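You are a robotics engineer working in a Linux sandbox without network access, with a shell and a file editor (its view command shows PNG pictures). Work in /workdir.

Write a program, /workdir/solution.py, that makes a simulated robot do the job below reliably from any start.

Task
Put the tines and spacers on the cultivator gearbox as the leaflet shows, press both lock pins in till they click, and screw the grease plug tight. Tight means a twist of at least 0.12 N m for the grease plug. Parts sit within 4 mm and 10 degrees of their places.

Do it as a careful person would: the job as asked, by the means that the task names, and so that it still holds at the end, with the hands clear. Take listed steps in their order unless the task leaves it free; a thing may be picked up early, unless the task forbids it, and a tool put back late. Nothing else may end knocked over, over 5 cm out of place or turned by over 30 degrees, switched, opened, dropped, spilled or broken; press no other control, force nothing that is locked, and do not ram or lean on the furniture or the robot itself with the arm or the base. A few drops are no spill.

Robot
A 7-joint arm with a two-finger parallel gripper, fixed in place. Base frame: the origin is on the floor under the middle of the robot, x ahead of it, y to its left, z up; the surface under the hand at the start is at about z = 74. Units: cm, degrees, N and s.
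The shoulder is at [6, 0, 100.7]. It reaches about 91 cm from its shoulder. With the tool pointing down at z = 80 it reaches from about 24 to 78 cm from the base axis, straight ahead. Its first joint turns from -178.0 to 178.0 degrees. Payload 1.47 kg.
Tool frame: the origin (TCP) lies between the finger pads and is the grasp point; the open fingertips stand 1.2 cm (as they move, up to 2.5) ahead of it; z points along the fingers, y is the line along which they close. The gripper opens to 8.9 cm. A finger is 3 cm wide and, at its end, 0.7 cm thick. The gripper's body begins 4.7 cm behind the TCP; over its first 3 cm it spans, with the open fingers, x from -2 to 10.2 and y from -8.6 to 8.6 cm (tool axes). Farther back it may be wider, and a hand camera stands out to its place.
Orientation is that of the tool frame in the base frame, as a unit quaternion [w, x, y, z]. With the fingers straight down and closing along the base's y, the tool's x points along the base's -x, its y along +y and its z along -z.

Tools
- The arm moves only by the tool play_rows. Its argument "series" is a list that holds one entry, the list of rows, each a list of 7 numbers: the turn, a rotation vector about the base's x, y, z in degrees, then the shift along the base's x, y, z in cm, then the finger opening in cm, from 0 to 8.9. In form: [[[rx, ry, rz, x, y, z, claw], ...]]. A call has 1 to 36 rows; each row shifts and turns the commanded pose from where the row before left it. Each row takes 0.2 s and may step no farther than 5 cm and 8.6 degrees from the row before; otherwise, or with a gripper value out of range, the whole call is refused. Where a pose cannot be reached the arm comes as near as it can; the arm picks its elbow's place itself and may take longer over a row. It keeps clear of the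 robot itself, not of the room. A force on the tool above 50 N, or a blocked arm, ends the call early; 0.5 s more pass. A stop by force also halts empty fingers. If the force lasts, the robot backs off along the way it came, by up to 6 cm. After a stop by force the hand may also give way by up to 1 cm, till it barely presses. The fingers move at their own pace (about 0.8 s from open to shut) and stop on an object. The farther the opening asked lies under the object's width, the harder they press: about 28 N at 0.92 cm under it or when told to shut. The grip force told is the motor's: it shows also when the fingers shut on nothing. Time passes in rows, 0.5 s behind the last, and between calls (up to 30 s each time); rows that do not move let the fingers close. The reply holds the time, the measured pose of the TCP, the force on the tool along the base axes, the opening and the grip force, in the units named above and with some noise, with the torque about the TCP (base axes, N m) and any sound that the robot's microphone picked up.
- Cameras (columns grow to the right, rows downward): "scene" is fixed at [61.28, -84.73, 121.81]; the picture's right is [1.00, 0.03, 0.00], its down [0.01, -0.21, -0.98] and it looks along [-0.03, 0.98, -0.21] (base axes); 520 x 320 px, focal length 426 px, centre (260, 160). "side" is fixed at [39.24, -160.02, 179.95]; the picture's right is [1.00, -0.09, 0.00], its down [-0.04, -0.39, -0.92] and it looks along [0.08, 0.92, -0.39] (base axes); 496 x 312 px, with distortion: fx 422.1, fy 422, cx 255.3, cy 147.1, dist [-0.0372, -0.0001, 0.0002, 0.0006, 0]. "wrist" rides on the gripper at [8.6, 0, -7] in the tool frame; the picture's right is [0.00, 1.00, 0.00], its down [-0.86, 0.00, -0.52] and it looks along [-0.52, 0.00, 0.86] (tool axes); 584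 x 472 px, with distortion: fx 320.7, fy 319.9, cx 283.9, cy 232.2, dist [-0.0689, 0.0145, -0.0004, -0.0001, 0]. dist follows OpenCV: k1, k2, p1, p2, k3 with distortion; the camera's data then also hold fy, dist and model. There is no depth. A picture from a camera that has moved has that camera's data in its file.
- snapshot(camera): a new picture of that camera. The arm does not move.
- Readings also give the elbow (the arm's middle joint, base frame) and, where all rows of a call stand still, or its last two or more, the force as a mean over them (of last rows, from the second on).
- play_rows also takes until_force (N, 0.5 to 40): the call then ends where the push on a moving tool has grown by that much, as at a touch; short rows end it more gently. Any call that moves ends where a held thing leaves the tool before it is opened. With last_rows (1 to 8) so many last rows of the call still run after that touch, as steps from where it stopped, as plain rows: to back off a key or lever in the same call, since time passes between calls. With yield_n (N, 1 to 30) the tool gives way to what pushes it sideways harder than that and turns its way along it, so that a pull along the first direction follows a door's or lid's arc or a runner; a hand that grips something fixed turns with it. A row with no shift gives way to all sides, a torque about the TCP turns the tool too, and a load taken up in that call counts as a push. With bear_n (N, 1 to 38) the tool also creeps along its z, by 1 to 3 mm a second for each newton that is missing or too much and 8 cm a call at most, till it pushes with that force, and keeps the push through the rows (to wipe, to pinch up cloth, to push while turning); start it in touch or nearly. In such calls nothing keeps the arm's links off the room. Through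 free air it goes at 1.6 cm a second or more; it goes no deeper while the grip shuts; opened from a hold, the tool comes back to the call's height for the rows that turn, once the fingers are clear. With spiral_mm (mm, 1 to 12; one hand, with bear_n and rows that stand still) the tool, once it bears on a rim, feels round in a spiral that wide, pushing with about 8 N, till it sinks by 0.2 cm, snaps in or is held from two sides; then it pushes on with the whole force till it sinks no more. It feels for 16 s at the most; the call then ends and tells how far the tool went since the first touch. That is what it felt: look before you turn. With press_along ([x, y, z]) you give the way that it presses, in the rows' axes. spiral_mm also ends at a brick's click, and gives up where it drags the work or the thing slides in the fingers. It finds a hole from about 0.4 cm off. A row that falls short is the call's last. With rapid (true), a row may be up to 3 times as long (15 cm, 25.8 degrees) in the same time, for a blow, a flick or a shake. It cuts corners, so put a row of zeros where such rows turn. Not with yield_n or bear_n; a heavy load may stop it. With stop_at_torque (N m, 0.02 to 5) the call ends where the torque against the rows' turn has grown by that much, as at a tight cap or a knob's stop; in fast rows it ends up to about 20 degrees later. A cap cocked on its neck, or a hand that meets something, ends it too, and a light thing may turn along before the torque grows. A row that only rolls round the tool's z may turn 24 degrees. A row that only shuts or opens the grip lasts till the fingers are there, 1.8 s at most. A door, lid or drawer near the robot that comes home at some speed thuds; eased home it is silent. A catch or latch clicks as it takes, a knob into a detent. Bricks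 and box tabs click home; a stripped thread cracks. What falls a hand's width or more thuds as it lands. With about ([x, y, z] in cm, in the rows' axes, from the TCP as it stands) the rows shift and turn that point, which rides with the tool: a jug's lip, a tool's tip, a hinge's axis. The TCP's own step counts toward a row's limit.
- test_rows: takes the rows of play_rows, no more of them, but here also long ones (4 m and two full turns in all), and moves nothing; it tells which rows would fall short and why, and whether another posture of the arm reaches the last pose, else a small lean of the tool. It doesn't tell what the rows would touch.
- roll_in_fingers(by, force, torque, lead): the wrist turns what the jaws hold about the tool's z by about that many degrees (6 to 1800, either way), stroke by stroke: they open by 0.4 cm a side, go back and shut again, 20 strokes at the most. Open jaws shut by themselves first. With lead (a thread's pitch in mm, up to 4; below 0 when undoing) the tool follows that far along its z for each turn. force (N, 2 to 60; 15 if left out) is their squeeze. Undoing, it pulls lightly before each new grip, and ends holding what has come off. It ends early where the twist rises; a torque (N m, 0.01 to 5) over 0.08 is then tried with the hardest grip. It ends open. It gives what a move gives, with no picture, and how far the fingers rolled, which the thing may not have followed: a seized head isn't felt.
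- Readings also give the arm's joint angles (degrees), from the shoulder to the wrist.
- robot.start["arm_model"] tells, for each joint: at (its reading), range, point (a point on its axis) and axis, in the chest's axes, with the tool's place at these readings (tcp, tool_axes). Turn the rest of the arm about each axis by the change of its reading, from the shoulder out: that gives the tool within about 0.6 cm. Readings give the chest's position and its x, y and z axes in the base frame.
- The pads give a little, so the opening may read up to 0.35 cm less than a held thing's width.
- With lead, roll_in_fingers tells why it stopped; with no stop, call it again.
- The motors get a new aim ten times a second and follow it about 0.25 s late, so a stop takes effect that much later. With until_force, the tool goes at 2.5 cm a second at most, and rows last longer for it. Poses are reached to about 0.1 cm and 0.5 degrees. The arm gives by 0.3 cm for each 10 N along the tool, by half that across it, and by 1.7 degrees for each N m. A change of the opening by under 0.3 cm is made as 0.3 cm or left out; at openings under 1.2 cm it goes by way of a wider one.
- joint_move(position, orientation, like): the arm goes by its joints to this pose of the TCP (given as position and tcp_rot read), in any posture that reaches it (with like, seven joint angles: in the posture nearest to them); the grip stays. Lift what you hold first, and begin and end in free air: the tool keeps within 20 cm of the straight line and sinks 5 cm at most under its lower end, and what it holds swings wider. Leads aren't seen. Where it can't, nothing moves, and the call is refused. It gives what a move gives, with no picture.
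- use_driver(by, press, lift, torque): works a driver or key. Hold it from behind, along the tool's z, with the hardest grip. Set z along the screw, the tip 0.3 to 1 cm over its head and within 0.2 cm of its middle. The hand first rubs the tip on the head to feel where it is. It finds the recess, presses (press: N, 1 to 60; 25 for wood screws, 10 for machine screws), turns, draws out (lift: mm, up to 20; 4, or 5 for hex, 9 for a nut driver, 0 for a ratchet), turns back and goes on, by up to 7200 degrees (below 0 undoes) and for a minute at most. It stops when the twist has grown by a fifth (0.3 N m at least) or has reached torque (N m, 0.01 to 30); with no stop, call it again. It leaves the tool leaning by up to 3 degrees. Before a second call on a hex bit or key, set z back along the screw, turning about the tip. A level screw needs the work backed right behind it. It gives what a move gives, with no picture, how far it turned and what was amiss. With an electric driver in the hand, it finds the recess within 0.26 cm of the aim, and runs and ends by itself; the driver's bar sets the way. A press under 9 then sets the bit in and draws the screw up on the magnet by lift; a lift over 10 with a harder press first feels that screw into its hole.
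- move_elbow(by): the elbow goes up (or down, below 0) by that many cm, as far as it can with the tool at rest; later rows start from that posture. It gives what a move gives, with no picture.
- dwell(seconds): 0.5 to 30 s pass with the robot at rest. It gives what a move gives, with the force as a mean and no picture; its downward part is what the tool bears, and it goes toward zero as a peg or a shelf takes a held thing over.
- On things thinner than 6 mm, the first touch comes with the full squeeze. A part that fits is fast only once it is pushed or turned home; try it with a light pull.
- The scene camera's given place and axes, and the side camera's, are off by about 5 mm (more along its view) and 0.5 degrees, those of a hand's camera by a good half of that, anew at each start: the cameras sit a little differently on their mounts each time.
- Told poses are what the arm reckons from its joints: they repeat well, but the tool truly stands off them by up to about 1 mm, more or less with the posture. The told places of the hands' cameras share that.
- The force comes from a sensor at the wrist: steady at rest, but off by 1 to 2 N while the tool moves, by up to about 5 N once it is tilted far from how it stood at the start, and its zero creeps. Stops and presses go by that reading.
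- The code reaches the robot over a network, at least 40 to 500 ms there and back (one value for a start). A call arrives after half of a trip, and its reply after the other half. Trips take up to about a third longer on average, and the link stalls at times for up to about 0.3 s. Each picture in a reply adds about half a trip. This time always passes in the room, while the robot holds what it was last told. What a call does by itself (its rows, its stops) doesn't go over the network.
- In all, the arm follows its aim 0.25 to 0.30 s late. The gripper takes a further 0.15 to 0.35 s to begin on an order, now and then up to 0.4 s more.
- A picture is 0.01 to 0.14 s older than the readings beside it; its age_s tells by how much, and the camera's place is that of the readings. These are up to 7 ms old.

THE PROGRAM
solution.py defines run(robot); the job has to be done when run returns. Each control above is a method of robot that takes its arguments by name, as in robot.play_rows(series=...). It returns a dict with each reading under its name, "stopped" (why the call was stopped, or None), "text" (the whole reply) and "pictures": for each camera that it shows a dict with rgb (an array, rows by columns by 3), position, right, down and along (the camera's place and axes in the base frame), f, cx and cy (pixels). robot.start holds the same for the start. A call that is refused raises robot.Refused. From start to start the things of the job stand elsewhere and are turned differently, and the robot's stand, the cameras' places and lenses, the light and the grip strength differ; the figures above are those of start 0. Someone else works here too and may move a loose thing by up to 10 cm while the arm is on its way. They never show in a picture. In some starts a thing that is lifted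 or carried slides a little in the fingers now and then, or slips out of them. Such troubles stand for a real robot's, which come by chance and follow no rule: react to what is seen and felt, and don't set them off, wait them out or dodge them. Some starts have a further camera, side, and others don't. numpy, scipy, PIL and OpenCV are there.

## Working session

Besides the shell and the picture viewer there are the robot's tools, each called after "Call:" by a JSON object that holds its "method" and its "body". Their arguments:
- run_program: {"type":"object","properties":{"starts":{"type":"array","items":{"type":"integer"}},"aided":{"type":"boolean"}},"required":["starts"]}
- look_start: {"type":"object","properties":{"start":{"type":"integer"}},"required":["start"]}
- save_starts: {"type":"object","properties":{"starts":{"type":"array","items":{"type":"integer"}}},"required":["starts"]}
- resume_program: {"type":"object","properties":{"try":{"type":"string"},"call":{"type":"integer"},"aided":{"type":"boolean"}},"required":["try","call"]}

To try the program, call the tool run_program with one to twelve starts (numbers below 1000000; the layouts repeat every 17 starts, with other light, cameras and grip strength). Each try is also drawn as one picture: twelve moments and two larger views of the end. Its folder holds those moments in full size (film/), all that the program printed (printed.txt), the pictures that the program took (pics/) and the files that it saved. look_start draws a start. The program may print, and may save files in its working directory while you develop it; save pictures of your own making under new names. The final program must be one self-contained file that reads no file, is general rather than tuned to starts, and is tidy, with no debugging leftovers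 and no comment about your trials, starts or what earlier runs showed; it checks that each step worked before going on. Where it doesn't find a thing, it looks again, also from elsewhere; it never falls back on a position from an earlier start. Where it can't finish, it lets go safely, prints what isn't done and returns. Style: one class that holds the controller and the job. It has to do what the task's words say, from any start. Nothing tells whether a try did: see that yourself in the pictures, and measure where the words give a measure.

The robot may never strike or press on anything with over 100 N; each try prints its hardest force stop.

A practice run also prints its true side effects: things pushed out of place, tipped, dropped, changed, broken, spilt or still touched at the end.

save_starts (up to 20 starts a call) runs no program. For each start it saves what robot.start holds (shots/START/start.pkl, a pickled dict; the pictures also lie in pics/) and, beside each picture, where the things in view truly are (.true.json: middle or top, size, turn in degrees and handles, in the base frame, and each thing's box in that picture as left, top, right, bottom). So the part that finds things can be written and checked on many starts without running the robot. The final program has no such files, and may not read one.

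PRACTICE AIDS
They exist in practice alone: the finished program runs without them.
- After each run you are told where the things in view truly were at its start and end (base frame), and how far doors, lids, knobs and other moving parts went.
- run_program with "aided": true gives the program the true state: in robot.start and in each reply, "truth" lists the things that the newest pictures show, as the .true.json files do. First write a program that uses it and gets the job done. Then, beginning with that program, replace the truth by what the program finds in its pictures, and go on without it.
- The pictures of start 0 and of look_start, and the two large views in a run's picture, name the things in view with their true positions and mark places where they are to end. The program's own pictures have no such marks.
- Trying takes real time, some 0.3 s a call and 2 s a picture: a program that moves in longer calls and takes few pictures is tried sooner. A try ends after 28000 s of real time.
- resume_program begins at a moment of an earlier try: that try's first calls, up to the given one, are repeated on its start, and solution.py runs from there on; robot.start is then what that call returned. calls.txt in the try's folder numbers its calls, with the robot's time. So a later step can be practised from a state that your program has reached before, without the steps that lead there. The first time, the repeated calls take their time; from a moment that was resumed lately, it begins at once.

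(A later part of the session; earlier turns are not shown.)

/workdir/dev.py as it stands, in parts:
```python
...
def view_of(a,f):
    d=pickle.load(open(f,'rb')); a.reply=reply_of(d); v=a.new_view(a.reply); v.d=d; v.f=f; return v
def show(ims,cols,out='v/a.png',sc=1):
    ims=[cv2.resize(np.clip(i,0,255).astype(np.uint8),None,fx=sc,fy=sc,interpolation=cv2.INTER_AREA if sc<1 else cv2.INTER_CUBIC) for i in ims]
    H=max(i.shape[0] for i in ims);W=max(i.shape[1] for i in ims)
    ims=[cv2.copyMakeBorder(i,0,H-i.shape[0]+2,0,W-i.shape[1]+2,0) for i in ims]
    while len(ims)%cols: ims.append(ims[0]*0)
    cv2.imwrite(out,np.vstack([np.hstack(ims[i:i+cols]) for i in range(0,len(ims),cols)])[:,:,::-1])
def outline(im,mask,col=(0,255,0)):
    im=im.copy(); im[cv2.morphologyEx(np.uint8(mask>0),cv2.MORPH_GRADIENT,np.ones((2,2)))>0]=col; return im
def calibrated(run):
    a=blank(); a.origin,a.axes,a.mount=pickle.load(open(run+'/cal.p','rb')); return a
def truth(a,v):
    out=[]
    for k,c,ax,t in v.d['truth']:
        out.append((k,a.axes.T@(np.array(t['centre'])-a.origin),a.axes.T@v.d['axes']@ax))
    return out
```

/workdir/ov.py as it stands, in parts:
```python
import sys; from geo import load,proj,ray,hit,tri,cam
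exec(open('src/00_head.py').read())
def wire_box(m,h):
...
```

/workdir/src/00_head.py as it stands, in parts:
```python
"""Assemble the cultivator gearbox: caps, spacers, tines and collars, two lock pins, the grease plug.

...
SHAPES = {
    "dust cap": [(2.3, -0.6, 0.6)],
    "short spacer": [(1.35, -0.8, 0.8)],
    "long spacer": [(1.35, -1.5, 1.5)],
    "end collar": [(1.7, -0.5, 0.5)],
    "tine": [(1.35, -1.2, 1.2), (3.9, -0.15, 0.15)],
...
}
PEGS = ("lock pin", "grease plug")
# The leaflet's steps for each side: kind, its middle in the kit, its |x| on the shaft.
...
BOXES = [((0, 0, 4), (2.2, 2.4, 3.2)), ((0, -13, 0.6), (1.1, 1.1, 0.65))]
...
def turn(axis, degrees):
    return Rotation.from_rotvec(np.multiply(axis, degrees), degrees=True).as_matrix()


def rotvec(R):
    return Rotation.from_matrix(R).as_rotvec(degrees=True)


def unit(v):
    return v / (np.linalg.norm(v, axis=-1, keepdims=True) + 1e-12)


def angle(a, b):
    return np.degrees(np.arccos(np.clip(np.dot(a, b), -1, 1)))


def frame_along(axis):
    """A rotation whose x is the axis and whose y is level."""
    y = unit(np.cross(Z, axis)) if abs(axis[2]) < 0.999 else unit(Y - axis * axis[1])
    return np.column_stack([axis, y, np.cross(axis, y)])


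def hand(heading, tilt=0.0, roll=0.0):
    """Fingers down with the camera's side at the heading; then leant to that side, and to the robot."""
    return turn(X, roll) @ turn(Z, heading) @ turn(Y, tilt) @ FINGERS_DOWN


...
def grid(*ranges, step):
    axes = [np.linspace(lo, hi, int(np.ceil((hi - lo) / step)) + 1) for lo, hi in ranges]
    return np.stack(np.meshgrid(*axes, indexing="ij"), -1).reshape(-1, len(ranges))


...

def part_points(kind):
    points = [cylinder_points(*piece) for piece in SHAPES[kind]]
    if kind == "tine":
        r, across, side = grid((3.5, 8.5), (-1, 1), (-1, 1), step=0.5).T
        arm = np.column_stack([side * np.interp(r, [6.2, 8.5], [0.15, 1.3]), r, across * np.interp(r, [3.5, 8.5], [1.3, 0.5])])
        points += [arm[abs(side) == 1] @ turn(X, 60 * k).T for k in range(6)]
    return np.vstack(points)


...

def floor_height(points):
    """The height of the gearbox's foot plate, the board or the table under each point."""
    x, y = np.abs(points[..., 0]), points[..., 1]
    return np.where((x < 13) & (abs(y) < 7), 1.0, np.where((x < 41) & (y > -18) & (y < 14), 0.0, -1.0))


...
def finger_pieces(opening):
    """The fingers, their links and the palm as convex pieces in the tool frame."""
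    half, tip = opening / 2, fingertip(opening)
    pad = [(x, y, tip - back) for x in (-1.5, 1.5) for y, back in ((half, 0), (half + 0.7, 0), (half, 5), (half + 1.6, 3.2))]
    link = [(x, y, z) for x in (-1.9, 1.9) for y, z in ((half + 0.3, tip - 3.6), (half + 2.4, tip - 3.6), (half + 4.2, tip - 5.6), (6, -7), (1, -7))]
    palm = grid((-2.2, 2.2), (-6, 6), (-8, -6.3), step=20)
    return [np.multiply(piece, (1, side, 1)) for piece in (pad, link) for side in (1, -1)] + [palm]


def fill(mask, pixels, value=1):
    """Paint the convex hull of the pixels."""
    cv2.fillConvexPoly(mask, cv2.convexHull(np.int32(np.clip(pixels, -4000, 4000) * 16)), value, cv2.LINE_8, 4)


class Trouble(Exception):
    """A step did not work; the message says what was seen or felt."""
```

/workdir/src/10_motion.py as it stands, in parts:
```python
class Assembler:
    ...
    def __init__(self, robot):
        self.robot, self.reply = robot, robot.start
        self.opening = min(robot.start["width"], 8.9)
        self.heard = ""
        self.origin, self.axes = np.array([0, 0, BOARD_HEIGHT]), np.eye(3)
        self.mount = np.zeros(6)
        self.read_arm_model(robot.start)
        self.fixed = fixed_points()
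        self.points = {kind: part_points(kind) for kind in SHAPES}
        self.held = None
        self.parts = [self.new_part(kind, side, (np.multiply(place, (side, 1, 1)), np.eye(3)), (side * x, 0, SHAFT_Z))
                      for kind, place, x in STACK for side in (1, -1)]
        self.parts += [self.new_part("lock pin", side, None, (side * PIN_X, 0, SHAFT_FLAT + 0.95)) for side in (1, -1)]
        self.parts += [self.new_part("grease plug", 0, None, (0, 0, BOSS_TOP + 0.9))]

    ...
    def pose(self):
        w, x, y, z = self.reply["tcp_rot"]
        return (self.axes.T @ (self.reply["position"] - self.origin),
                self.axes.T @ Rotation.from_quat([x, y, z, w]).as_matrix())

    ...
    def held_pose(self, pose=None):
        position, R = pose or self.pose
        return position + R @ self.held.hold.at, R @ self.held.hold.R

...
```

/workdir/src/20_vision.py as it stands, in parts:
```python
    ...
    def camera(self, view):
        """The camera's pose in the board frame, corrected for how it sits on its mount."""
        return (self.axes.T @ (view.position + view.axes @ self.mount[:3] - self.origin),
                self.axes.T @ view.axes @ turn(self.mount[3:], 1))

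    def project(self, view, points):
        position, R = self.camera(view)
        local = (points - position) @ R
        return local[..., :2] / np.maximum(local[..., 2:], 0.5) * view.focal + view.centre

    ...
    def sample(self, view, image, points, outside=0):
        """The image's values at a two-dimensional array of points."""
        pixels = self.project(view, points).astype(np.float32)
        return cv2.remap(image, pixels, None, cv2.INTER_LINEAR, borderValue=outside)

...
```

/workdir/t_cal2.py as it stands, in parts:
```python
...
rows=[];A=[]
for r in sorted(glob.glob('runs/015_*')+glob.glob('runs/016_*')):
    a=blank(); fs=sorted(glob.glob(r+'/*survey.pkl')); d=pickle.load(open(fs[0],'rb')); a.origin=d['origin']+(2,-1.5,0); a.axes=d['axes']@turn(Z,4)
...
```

View /workdir/v/a.png

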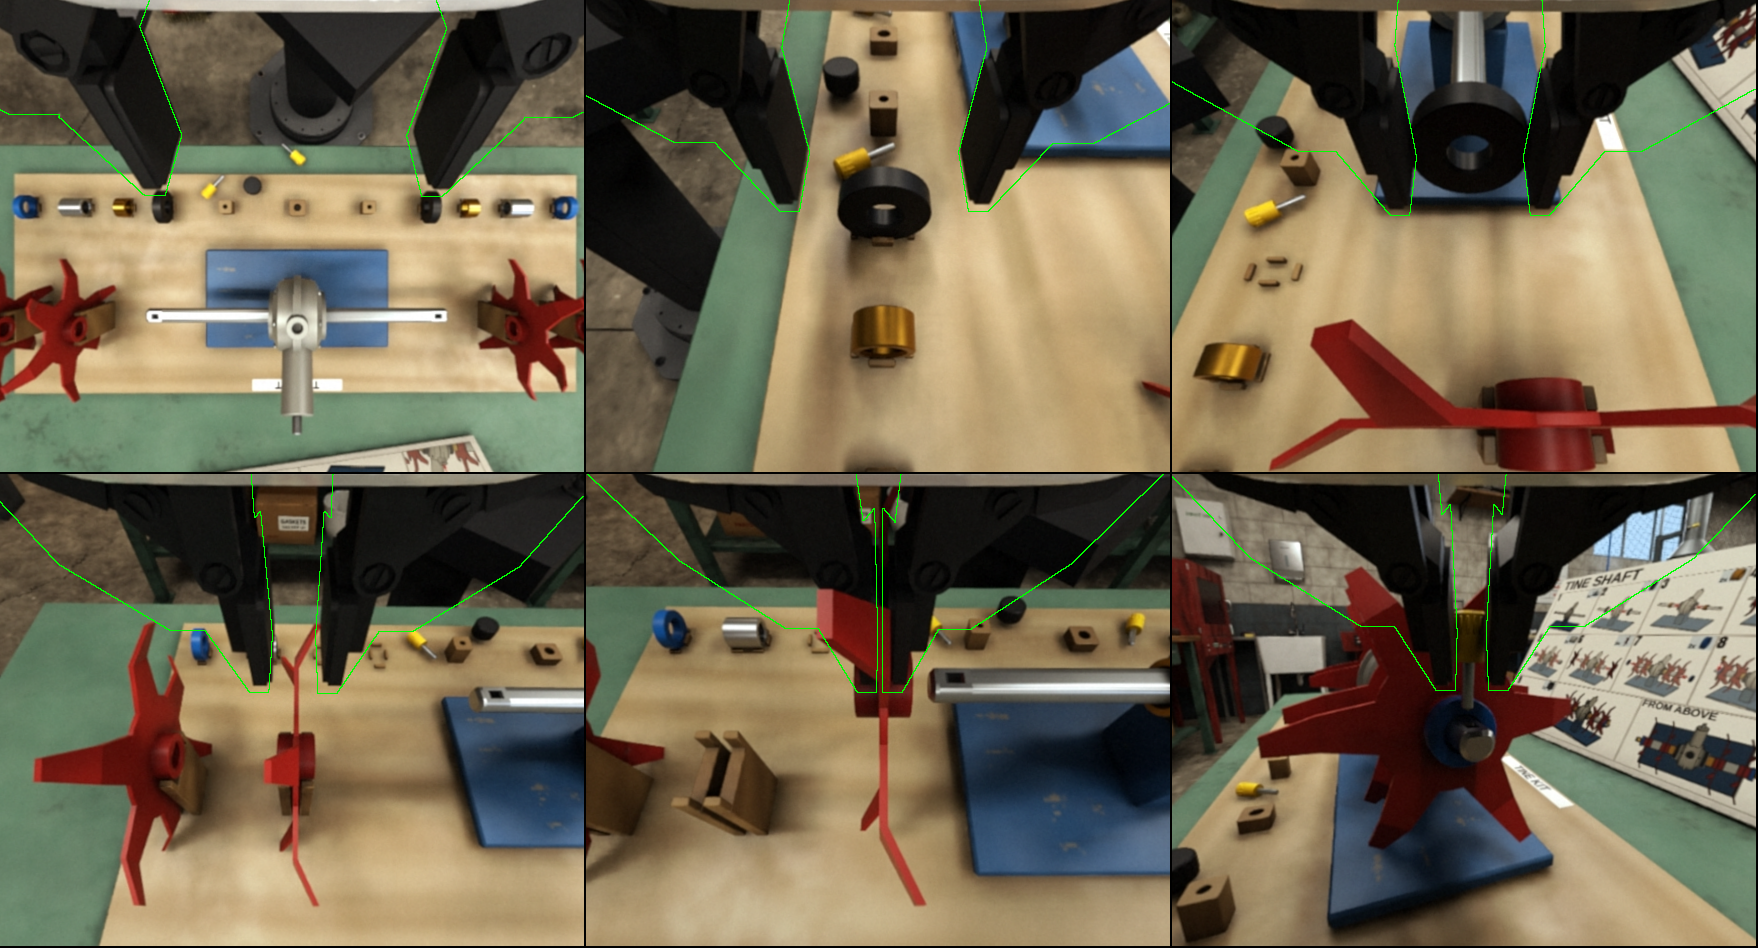

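```bash
cd /workdir && python - <<'EOF'
s=open('src/00_head.py').read()
s=s.replace("((half + 0.3, tip - 3.6), (half + 2.4, tip - 3.6), (half + 4.2, tip - 5.6), (6, -7), (1, -7))]","((half + 0.3, tip - 4), (half + 1.9, tip - 4), (half + 3, tip - 5.8), (6, -7), (1, -7))]")
s=s.replace("for x in (-1.9, 1.9) for y, z in","for x in (-1.6, 1.6) for y, z in")
s=s.replace("(-8, -6.3), step=20)","(-8, -5.2), step=20)")
s=s.replace('''def part_points(kind):''','''def prism(radius, start, end, sides=20):
    t = np.arange(sides) * 2 * np.pi / sides
    return np.array([(x, radius * np.cos(a), radius * np.sin(a)) for x in (start, end) for a in t])


def part_pieces(kind):
    """The corners of the convex pieces that make up a part."""
    pieces = [prism(*piece) for piece in SHAPES[kind]]
    if kind == "tine":
        for k in range(6):
            for span in (TINE_ARM[:2], TINE_ARM[1:]):
                corners = [(face - bend * (-1) ** k, r, edge) for r, half, bend in span for edge in (-half, half) for face in (-0.15, 0.15)]
                pieces.append(corners @ turn(X, 60 * k).T)
    return pieces


def part_points(kind):''')
s=s.replace('''PEGS = (''','''# Sections of a tine's arm: radius, half width, sideways bend.
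TINE_ARM = [(3.6, 1.35, 0.0), (6.2, 0.95, 0.0), (8.45, 0.45, 1.3)]
PEGS = (''')
open('src/00_head.py','w').write(s)
EOF
cat > t3.py <<'EOF'
from dev import *
G=grid((-40,40),(-17,13),(0,0),step=0.7); G=G[(abs(G[:,0])>14)|(abs(G[:,1])>8)][None]
S={}
def add(k,v,m,wood,er=3):
    m=cv2.erode(m,np.ones((er,er)))&(cv2.dilate(v.hand,np.ones((5,5)))==0)
    px=cv2.GaussianBlur(v.rgb,(0,0),0.8)[m>0]
    if len(px): 
        px=px[np.random.randint(len(px),size=60)]; S.setdefault(k,[]).append(np.log((px+8)/(wood+8)))
for r in sorted(glob.glob('runs/015_*')+glob.glob('runs/016_*')):
    a=calibrated(r); wood=None
    for f in sorted(glob.glob(r+'/0*.pkl')):
        if not('survey' in f or 'near' in f or 'locate' in f or 'held' in f): continue
        v=view_of(a,f)
        if wood is None:
            ok=a.sample(v,v.hand,G,1)[0]==0; wood=np.median(a.sample(v,v.rgb,G)[0][ok],0)
        def M(P):
            m=np.zeros_like(v.hand); fill(m,a.project(v,P)); return m
        if 'survey' in f:
            add('wood',v,M(grid((-16,16),(-10.5,-8),(0,0),step=50)) if '001' in f else M(grid((15,24),(-9,-3),(0,0),step=50)*((1 if v.d['pose'][0][0]>0 else -1),1,1)),wood)
            add('table',v,M(grid((-30,30),(-21.5,-19),(-1,-1),step=80)),wood)
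            if '001' in f: add('plate',v,M(grid((6,12),(-6,-3),(1,1),step=80))|M(grid((-12,-6),(-6,-3),(1,1),step=80)),wood); add('block',v,M(grid((9.3,9.6),(-13.7,-12.3),(2.4,2.4),step=80)),wood,1)
        for p in v.d['parts']:
            if p.pose is None or p.mounted: continue
            held=v.d['held'] is not None and v.d['held'].name==p.name
            if 'held' in f and not held or 'locate' in f and p.name.replace(' ','_') not in f: continue
            if p.kind in PEGS and 'survey' in f: continue
            pos,R=p.pose
            if held: pos,R=v.d['pose'][0]+v.d['pose'][1]@p.hold.at,v.d['pose'][1]@p.hold.R
            P=[pos+q@R.T for q in part_pieces(p.kind)]
            if ((P[0]-a.camera(v)[0])@a.camera(v)[1][:,2]).min()<3: continue
            if p.kind=='tine': add('tine',v,M(P[0][P[0][:,2]>pos[2]]),wood,5); continue
            m=M(P[0])
            if p.kind not in PEGS:
                b=pos+prism(1.1,*SHAPES[p.kind][0][1:])@R.T; m&=1-(M(b[:20])&M(b[20:]))
            add(p.kind+(' H' if held else ''),v,m,wood,5)
            if p.kind=='lock pin': add('shank',v,M(P[1])&(1-cv2.dilate(m,np.ones((5,5)))),wood,3)
S={k:np.vstack(x) for k,x in S.items()}; pickle.dump(S,open('v/col.p','wb'))
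ims=[]
for k,x in sorted(S.items()):
    l=x.mean(1); rg=x[:,0]-x[:,1]; bg=x[:,2]-x[:,1]
    print('%-16s'%k,len(x),'l',np.percentile(l,[3,25,50,75,97]),'rg',np.percentile(rg,[3,25,50,75,97]),'bg',np.percentile(bg,[3,25,50,75,97]))
    im=np.full((300,600,3),255,np.uint8)
    for g in range(-2,3): cv2.line(im,(150+g*75,0),(150+g*75,300),(200,200,200)); cv2.line(im,(0,150+g*75),(600,150+g*75),(200,200,200)); cv2.line(im,(520+g*75-75,0),(520+g*75-75,300),(200,200,255))
    for u,w in ((150+75*rg,150-75*bg),(520+75*l,150-75*bg)): im[np.clip(w.astype(int),0,299),np.clip(u.astype(int),0,599)]=0
    cv2.putText(im,k,(4,14),0,0.5,(255,0,0),1); ims.append(im)
show(ims,3,sc=0.9)
EOF
python t3.py
```

```text
Traceback (most recent call last):
  File "/workdir/t3.py", line 28, in <module>
    if held: pos,R=v.d['pose'][0]+v.d['pose'][1]@p.hold.at,v.d['pose'][1]@p.hold.R
                                                 ^^^^^^^^^
AttributeError: 'NoneType' object has no attribute 'at'
```

View /workdir/v/a.png

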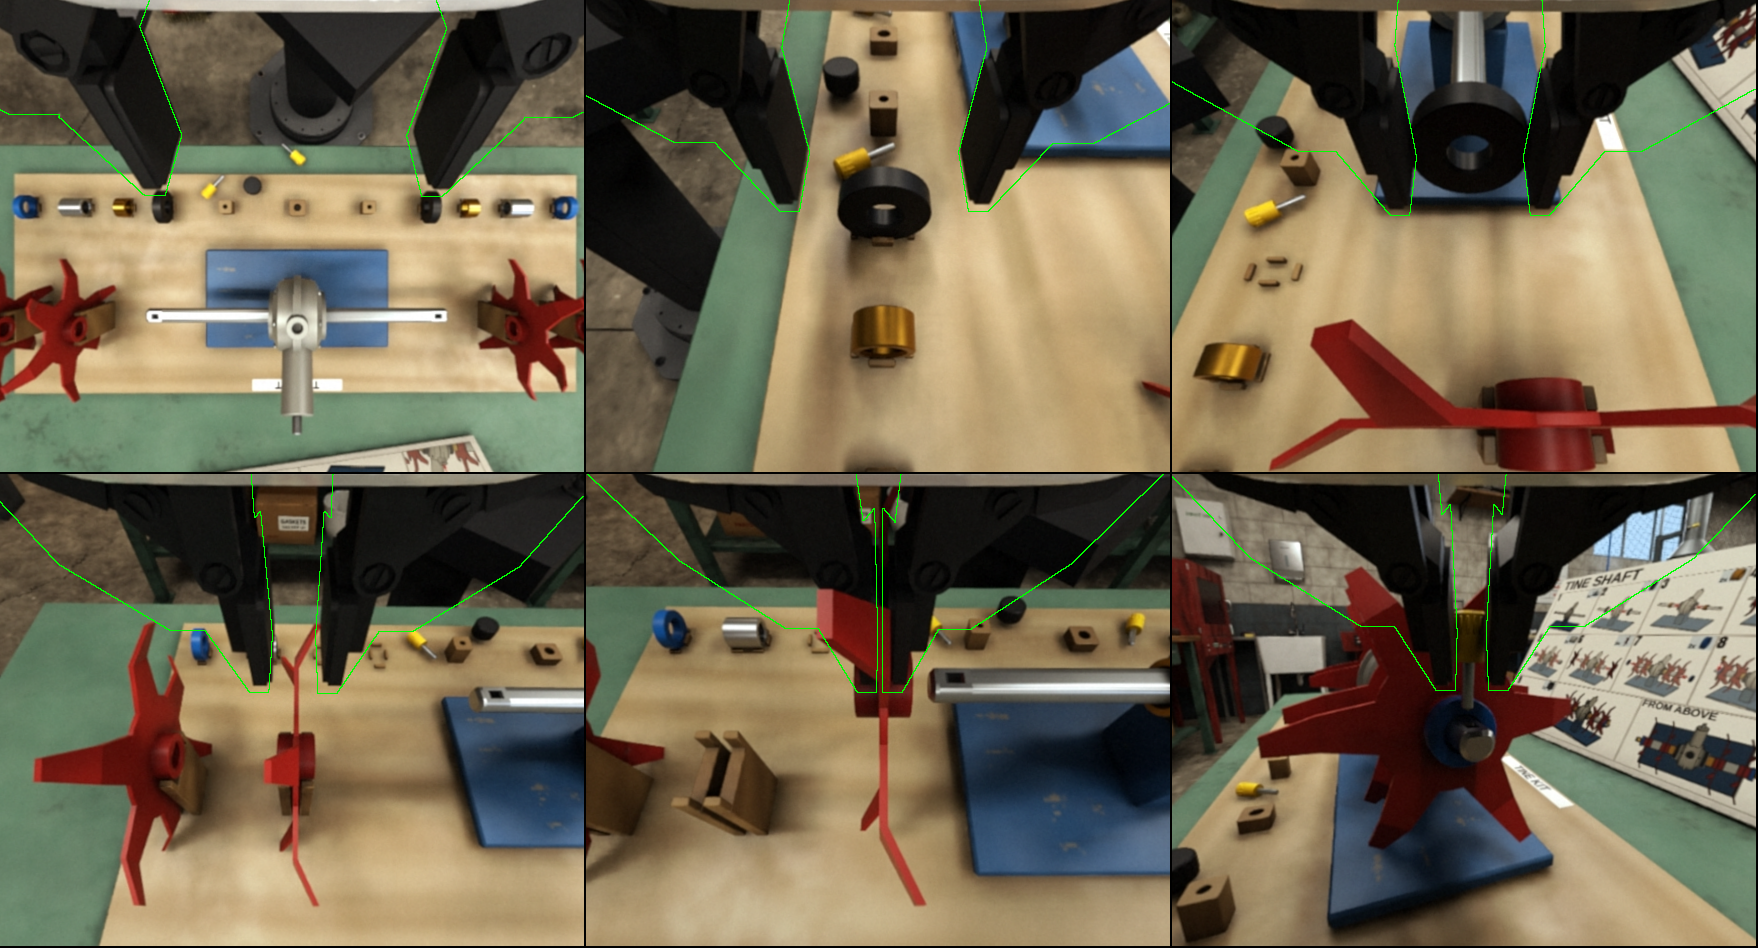

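```bash
cd /workdir && sed -i "s/held=v.d\['held'\] is not None and v.d\['held'\].name==p.name/held=v.d['held'] is p/" t3.py && python t3.py
```

```text
block            1200 l [-0.29 -0.17 -0.15 -0.12 -0.07] rg [0.03 0.04 0.05 0.06 0.08] bg [-0.09 -0.07 -0.06 -0.05 -0.04]
dust cap         13320 l [-2.44 -2.06 -1.65 -1.24 -0.76] rg [-0.12 -0.08 -0.04  0.02  0.11] bg [-0.1   0.06  0.16  0.22  0.27]
dust cap H       960 l [-2.72 -2.56 -2.42 -2.17 -1.11] rg [-0.17 -0.08 -0.03  0.02  0.12] bg [0.07 0.16 0.2  0.23 0.33]
end collar       5700 l [-1.9  -1.41 -1.11 -0.71 -0.24] rg [-1.17 -0.96 -0.79 -0.62 -0.07] bg [0.3  0.69 0.76 0.82 0.88]
end collar H     720 l [-2.53 -2.32 -2.12 -1.72 -0.85] rg [-0.97 -0.62 -0.49 -0.37 -0.24] bg [0.41 0.53 0.63 0.74 0.83]
grease plug      1200 l [-2.04 -1.43 -1.07 -0.91 -0.67] rg [-0.14 -0.1  -0.09 -0.05  0.06] bg [-0.02  0.18  0.23  0.25  0.28]
grease plug H    60 l [-2.55 -2.33 -0.95 -0.76 -0.66] rg [-0.16 -0.11 -0.1  -0.09  0.  ] bg [0.16 0.22 0.23 0.24 0.26]
lock pin         4860 l [-1.25 -0.57 -0.3  -0.16  0.02] rg [-0.11 -0.01  0.04  0.1   0.21] bg [-1.56 -1.41 -1.31 -1.15 -0.01]
lock pin H       1320 l [-2.78 -2.07 -1.54 -0.99 -0.38] rg [-0.07  0.1   0.16  0.18  0.22] bg [-1.53 -1.28 -0.88 -0.38  0.16]
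long spacer      6300 l [-1.66 -0.72 -0.39  0.12  0.55] rg [-0.17 -0.13 -0.09 -0.04  0.05] bg [-0.05  0.11  0.19  0.25  0.32]
long spacer H    840 l [-1.74 -1.27 -0.99 -0.44  0.4 ] rg [-0.18 -0.13 -0.1  -0.05  0.1 ] bg [-0.06  0.13  0.19  0.23  0.3 ]
plate            1200 l [-0.6  -0.42 -0.32 -0.24 -0.11] rg [-0.54 -0.48 -0.42 -0.35 -0.25] bg [0.4  0.49 0.54 0.58 0.61]
shank            6240 l [-1.55 -0.6  -0.3   0.    0.32] rg [-0.16 -0.12 -0.09 -0.04  0.09] bg [-0.31  0.11  0.2   0.24  0.28]
short spacer     11700 l [-1.87 -1.38 -1.05 -0.48  0.25] rg [-0.1   0.07  0.24  0.31  0.45] bg [-1.16 -0.89 -0.71 -0.43  0.22]
short spacer H   960 l [-2.28 -1.86 -1.56 -0.97  0.06] rg [-0.08  0.19  0.28  0.4   0.6 ] bg [-1.04 -0.83 -0.7  -0.53  0.13]
table            6000 l [-0.57 -0.4  -0.34 -0.28 -0.2 ] rg [-0.39 -0.37 -0.36 -0.34 -0.28] bg [0.03 0.06 0.07 0.09 0.11]
tine             14880 l [-2.19 -1.71 -1.47 -1.2  -0.81] rg [0.7  1.03 1.2  1.3  1.43] bg [-0.08  0.01  0.06  0.12  0.23]
wood             6000 l [-0.17 -0.03  0.04  0.1   0.2 ] rg [-0.04 -0.02 -0.01  0.01  0.02] bg [-0.05 -0.01  0.01  0.02  0.06]
```

View /workdir/v/a.png

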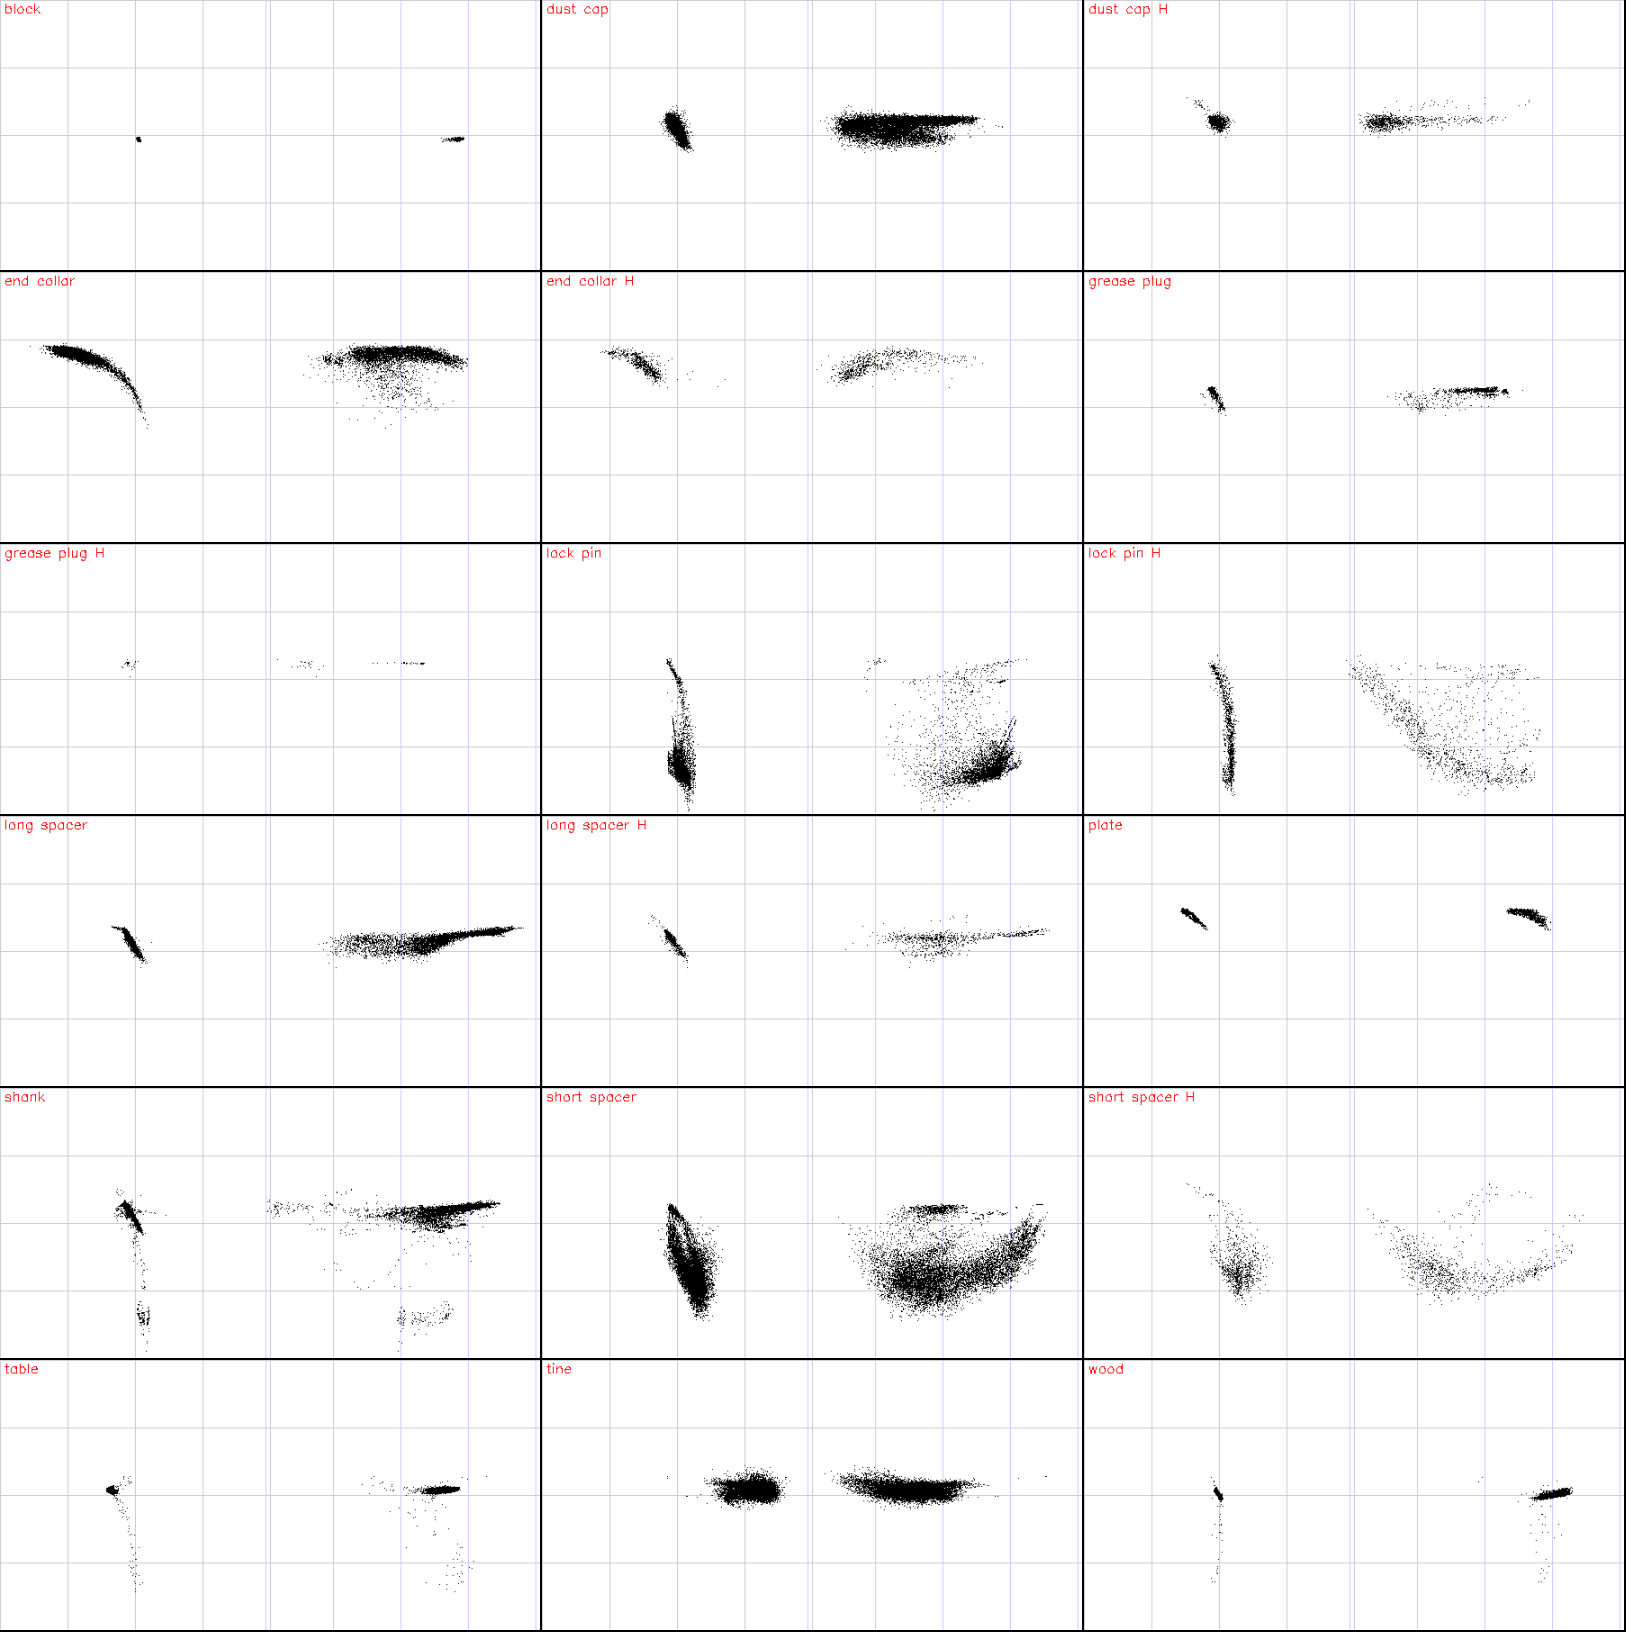

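```bash
cd /workdir && python - <<'EOF'
s=open('src/00_head.py').read()
s=s.replace('''# Sections of a tine''','''COLOURS = {"dust cap": ["black"], "short spacer": ["brass"], "long spacer": ["steel"], "end collar": ["blue"], "tine": ["red"],
           "lock pin": ["yellow", "steel"], "grease plug": ["black"]}
BORE = 1.0
# Sections of a tine''')
s=s.replace('''def floor_height''','''def fixed_pieces():
    boxes = [middle + grid(*[(-h, h) for h in half], step=20) for middle, half in BOXES]
    return boxes + [start + prism(radius, 0, np.linalg.norm(axis)) @ frame_along(unit(axis)).T
                    for start, end, radius in RODS for axis in [np.subtract(end, start)]]


def floor_height''')
s=s.replace('''class Trouble''','''def likeness(tone, colour):
    """How much each pixel, as logarithms relative to the board's wood, looks like a colour: -1 to 1."""
    light, red, blue = tone.mean(2), tone[..., 0] - tone[..., 1], tone[..., 2] - tone[..., 1]
    grey = np.minimum.reduce([(red + 0.25) / 0.06, (0.4 - red) / 0.1, (0.42 - blue) / 0.08, (blue + 0.25) / 0.1])
    if colour == "black":
        vote = np.minimum.reduce([grey, (-0.55 - light) / 0.2, np.maximum((blue - red - 0.05) / 0.1, (-1.4 - light) / 0.3)])
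    elif colour == "steel":
        vote = np.minimum(grey, np.maximum((blue - red - 0.14) / 0.08, (-0.9 - light) / 0.3))
    elif colour == "red":
        vote = np.minimum((red - 0.5) / 0.2, (blue + 0.4) / 0.1)
    elif colour in ("blue", "deep blue"):
        vote = np.minimum((blue - 0.36) / 0.1, (blue - red - (0.6 if colour == "blue" else 1.25)) / 0.15)
    else:
        vote = np.minimum((-blue - (0.33 if colour == "brass" else np.interp(light, [-1.8, -0.6], [0.3, 0.6]))) / 0.15, (0.7 - red) / 0.1)
    return np.clip(vote, -1, 1).astype(np.float32)


class Trouble''')
open('src/00_head.py','w').write(s)
s=open('src/10_motion.py').read()
s=s.replace('''        self.held = None
        self.parts =''','''        self.pieces = {kind: part_pieces(kind) for kind in SHAPES}
        self.wood = np.full(3, 150.0)
        self.held = None
        self.parts =''')
open('src/10_motion.py','w').write(s)
EOF
cat > src/22_parts.py <<'EOF'
    # ---------------------------------------------------------------- seeing parts

    def balance_colours(self, view):
        """Take the board's wood as the measure of light and colour."""
        bare = grid((-24, 24), (-11, -8), (0, 0), step=0.5)[None]
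        self.wood = np.median(self.sample(view, view.rgb, bare)[self.sample(view, view.hand, bare, 1) == 0], axis=0)

    def evidence(self, view, part):
        """For each colour of a part, where the view shows it (up to 1), does not (down to -1), or cannot tell (0)."""
        tone = np.log((cv2.GaussianBlur(view.rgb, (0, 0), 0.7) + 8) / (self.wood + 8))
        known, plate = np.zeros_like(view.hand), np.zeros_like(view.hand)
        fill(plate, self.project(view, grid((-13.2, 13.2), (-7.2, 7.2), (0, 1), step=30)))
        others = [p for p in self.parts if p is not part and p.pose is not None]
        pieces = fixed_pieces()
        if part is self.held:
            alike = [{"black", "steel"}, {"brass", "yellow"}, {"red"}, {"blue"}]
            others = [p for p in others if any(set(COLOURS[p.kind]) & group and set(COLOURS[part.kind]) & group for group in alike)]
            pieces = pieces[len(BOXES):] if COLOURS[part.kind][-1] == "steel" else []
        for piece in pieces + [p.pose[0] + piece @ p.pose[1].T for p in others for piece in self.pieces[p.kind]]:
            if ((piece - self.camera(view)[0]) @ self.camera(view)[1][:, 2]).min() > 1:
                fill(known, self.project(view, piece))
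        usable = (cv2.dilate(known, np.ones((5, 5))) | cv2.dilate(view.hand, np.ones((3, 3)))) == 0
        return [np.where(plate * (colour == "blue"), likeness(tone, "deep blue"), likeness(tone, colour)) * usable
                for colour in COLOURS[part.kind]]

    def window(self, view, votes, kind, position):
        """The square of a view's evidence round a part at a position, or None if that is out of sight."""
        eye, R = self.camera(view)
        depth, middle = (position - eye) @ R[:, 2], self.project(view, position)
        if depth < 4 or (middle < -20).any() or (middle > np.add(view.hand.shape[::-1], 20)).any():
            return None
        size = 96 if kind == "tine" else 64
        half = view.focal[0] * (1.2 * np.linalg.norm(self.points[kind], axis=1).max() + 0.9) / depth
        scale = size / (2 * half)
        warp = np.column_stack([np.eye(2) * scale, (size - 1) / 2 - middle * scale])
        votes = np.dstack([cv2.warpAffine(cv2.GaussianBlur(v, (0, 0), 0.3 / scale), warp, (size, size)) for v in votes])
        sure = np.dstack([cv2.warpAffine(np.float32(v != 0), warp, (size, size)) for v in np.moveaxis(votes, 2, 0)[:0]] or [np.zeros(1)])
        return SimpleNamespace(view=view, eye=eye, R=R, focal=view.focal * scale * 4, size=size, votes=votes,
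                               centre=(view.centre - middle) * scale * 4 + (4 * size - 1) / 2)

    def draw(self, window, kind, pose):
        """The part's silhouette in a window, one layer for each of its colours."""
        R, shift = pose[1].T @ window.R, (pose[0] - window.eye) @ window.R

        def pixels(points):
            local = points @ R + shift
            return local[:, :2] / np.maximum(local[:, 2:], 0.5) * window.focal + window.centre

        layers = np.zeros((len(COLOURS[kind]), 4 * window.size, 4 * window.size), np.uint8)
        for n, piece in enumerate(self.pieces[kind]):
            fill(layers[n % len(layers)], pixels(piece), 255)
        if kind not in PEGS:
            ends = np.split(pixels(prism(BORE, *SHAPES[kind][0][1:])).astype(np.float32), 2)
            area, through = cv2.intersectConvexConvex(*map(cv2.convexHull, ends))
            if area > 1:
                fill(layers[0], through[:, 0], 0)
        layers[1:] &= ~layers[0]
        return np.dstack([cv2.resize(layer, (window.size,) * 2, interpolation=cv2.INTER_AREA) for layer in layers]) / np.float32(255)

    def agreement(self, windows, kind, pose):
        """How well the silhouette fits: the mean evidence inside it less that round it, at best 1."""
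        inside, around, area = np.zeros(2), np.zeros(2), 0.0
        for window in windows:
            shape = self.draw(window, kind, pose)
            band = np.atleast_3d(cv2.dilate(shape, np.ones((7, 7)))) - shape
            inside += (shape * window.votes).sum(), (shape * abs(window.votes)).sum()
            around += (band * window.votes).sum(), (band * abs(window.votes)).sum()
            area = max(area, shape.sum())
        return (inside[0] / max(inside[1], 0.4 * area, 1) - around[0] / max(around[1], 1)) / 2

    def fit(self, windows, kind, pose, leeway, axes=np.eye(3), resting=False, blurs=(3, 2, 2, 1.2, 1.2, 0.8, 0.8, 0.8)):
        """The pose near this one whose silhouettes fit best; leeway is its doubt along and about the axes."""
        def moved(x):
            return pose[0] + axes @ x[:3], turn(axes @ x[3:], 1) @ pose[1]

        def misses(x, blur):
            position, R = moved(x)
            errors = [x / leeway]
            for window in windows:
                wrong = abs(window.votes) * self.draw(window, kind, (position, R)) - np.maximum(window.votes, 0)
                errors.append(0.45 * cv2.GaussianBlur(wrong, (0, 0), blur).ravel())
            if resting:
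                points = position + self.points[kind] @ R.T
                errors.append([(points[:, 2] - floor_height(points)).min() / 0.06])
            return np.concatenate(errors)

        x, steps = np.zeros(6), np.array([0.06] * 3 + [1.0 if kind == "tine" else 3.0] * 3)
        for blur in blurs:
            J = np.column_stack([misses(x + step, blur) - misses(x - step, blur) for step in np.diag(steps)]) / 2
            now = misses(x, blur)
            change = np.clip(-np.linalg.solve(J.T @ J, J.T @ now), -12, 12) * steps
            x = min((x + t * change for t in (0, 0.4, 1, 2)), key=lambda x: np.square(misses(x, blur)).sum())
        return moved(x)

EOF
sed -i '/sure = np.dstack/d' src/22_parts.py
cat >> dev.py <<'EOF'
MID={'lock pin':1.1,'grease plug':0.5}
def wins(a,views,part,pos):
    w=[a.window(v,a.evidence(v,part),part.kind,pos) for v in views]; return [x for x in w if x is not None]
def win_image(a,w,kind,pose,ref=None):
    S=4*w.size; sc=w.focal[0]/w.view.focal[0]; warp=np.column_stack([np.eye(2)*sc,w.centre-w.view.centre*sc])
    im=np.clip(cv2.warpAffine(w.view.rgb,warp,(S,S),flags=cv2.INTER_CUBIC)*1.3,0,255)
    ev=np.zeros((S,S,3),np.float32); V=np.atleast_3d(cv2.resize(w.votes,(S,S))); ev[:]=(V[...,:1]+1)*127
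    if V.shape[2]>1: ev[...,2]=(V[...,1]+1)*127
    for p,col in ((ref,(255,0,255)),(pose,(0,255,0))):
        if p is not None:
            m=cv2.resize(a.draw(w,kind,p).sum(2),(S,S))>0.5; im=outline(im,m,col); ev=outline(ev,m,col)
    return cv2.resize(np.hstack([im,ev])[::-1,::-1],(400,200),interpolation=cv2.INTER_AREA)
def true_pose(a,v,kind,near):
    c=[t for t in truth(a,v) if t[0]==kind]
    if not c: return None
    k,c,ax=min(c,key=lambda t:np.linalg.norm(t[1]-near[0]))
    if kind=='tine': return c,near[1]
    if ax@near[1][:,0]<0: ax=-ax
    return c-MID.get(kind,0)*ax,frame_along(ax)
EOF
cat > t4.py <<'EOF'
from dev import *
mode=sys.argv[1]; rng=np.random.default_rng(0); res={}; ims=[]
for r in sorted(glob.glob('runs/016_*')):
    a=calibrated(r); a.balance_colours(view_of(a,r+'/001_survey.pkl'))
    for f in sorted(glob.glob(r+'/0*_%s*.pkl'%mode)):
        v=view_of(a,f); a.parts=v.d['parts']; a.held=v.d['held']
        if mode=='held': p=a.held; nom=a.held_pose()
        else: p=[p for p in a.parts if p.name.replace(' ','_') in f and not p.mounted][0]; nom=p.pose
        T=true_pose(a,v,p.kind,nom)
        if T is None or np.linalg.norm(T[0]-nom[0])>1.5: continue
        Rt=a.pose[1]; t=time.time()
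        if mode=='held':
            d=Rt@(rng.normal(size=3)*(0.25,0,0.25)); start=(nom[0]+d,turn(Rt[:,1],rng.normal()*5)@nom[1])
            W=wins(a,[v],p,start[0]); q=a.fit(W,p.kind,start,np.array([0.3,0.05,0.3,1,8,1]),Rt)
        else:
            start=(T[0]+rng.normal(size=3)*(0.3,0.3,0),turn(Z,rng.normal()*8)@T[1])
            W=wins(a,[v],p,start[0]); q=a.fit(W,p.kind,start,np.array([1,1,0.05 if p.kind=='tine' else 0.5,4,4,30]),resting=p.kind!='tine')
        e=(q[0]-T[0])@(Rt if mode=='held' else np.eye(3)); an=angle(q[1][:,0],(T if p.kind in PEGS else nom)[1][:,0]) if p.kind!='tine' else np.linalg.norm(rotvec(q[1]@nom[1].T))
        sc=a.agreement(W,p.kind,q); res.setdefault(p.kind,[]).append([*e*10,an,sc,time.time()-t])
        ims.append((np.linalg.norm(e),p.kind,win_image(a,W[0],p.kind,q,T)))
out=[]
for k,x in res.items():
    x=np.array(x); print('%-13s'%k,len(x),'mean mm',x[:,:3].mean(0),'sd',x[:,:3].std(0),'max %.1f'%np.linalg.norm(x[:,:3],axis=1).max(),'ang med %.1f max %.1f'%(np.median(x[:,3]),x[:,3].max()),'score %.2f min %.2f'%(np.median(x[:,4]),x[:,4].min()),'%.2fs'%x[:,5].mean())
    s=sorted([i for i in ims if i[1]==k],key=lambda i:-i[0]); out+=[s[j][2] for j in (0,min(1,len(s)-1),len(s)//2,-1)]
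show(out,4)
EOF
python t4.py locate
```

```text
lock pin      43 mean mm [ 0.15 -0.51  0.31] sd [2.23 3.8  0.43] max 19.5 ang med 0.8 max 27.0 score 0.88 min 0.52 0.06s
dust cap      16 mean mm [ 0.87 -0.1   0.17] sd [0.99 0.91 0.15] max 2.8 ang med 2.2 max 11.6 score 0.95 min 0.87 0.06s
short spacer  16 mean mm [0.25 0.01 0.7 ] sd [1.14 1.02 0.08] max 2.3 ang med 1.8 max 3.8 score 0.88 min 0.80 0.06s
tine          29 mean mm [ 0.57 -1.12  0.01] sd [1.45 1.08 0.01] max 5.8 ang med 1.8 max 14.5 score 0.60 min 0.35 0.08s
long spacer   14 mean mm [ 0.75 -1.22  0.56] sd [0.82 1.34 0.11] max 4.4 ang med 0.8 max 5.7 score 0.77 min 0.65 0.05s
end collar    13 mean mm [ 0.3  -0.07  0.03] sd [2.46 0.95 0.11] max 3.9 ang med 1.5 max 2.1 score 0.91 min 0.89 0.06s
grease plug   1 mean mm [-0.06 -1.72 -0.12] sd [0. 0. 0.] max 1.7 ang med 0.0 max 0.0 score 0.98 min 0.98 0.04s
```

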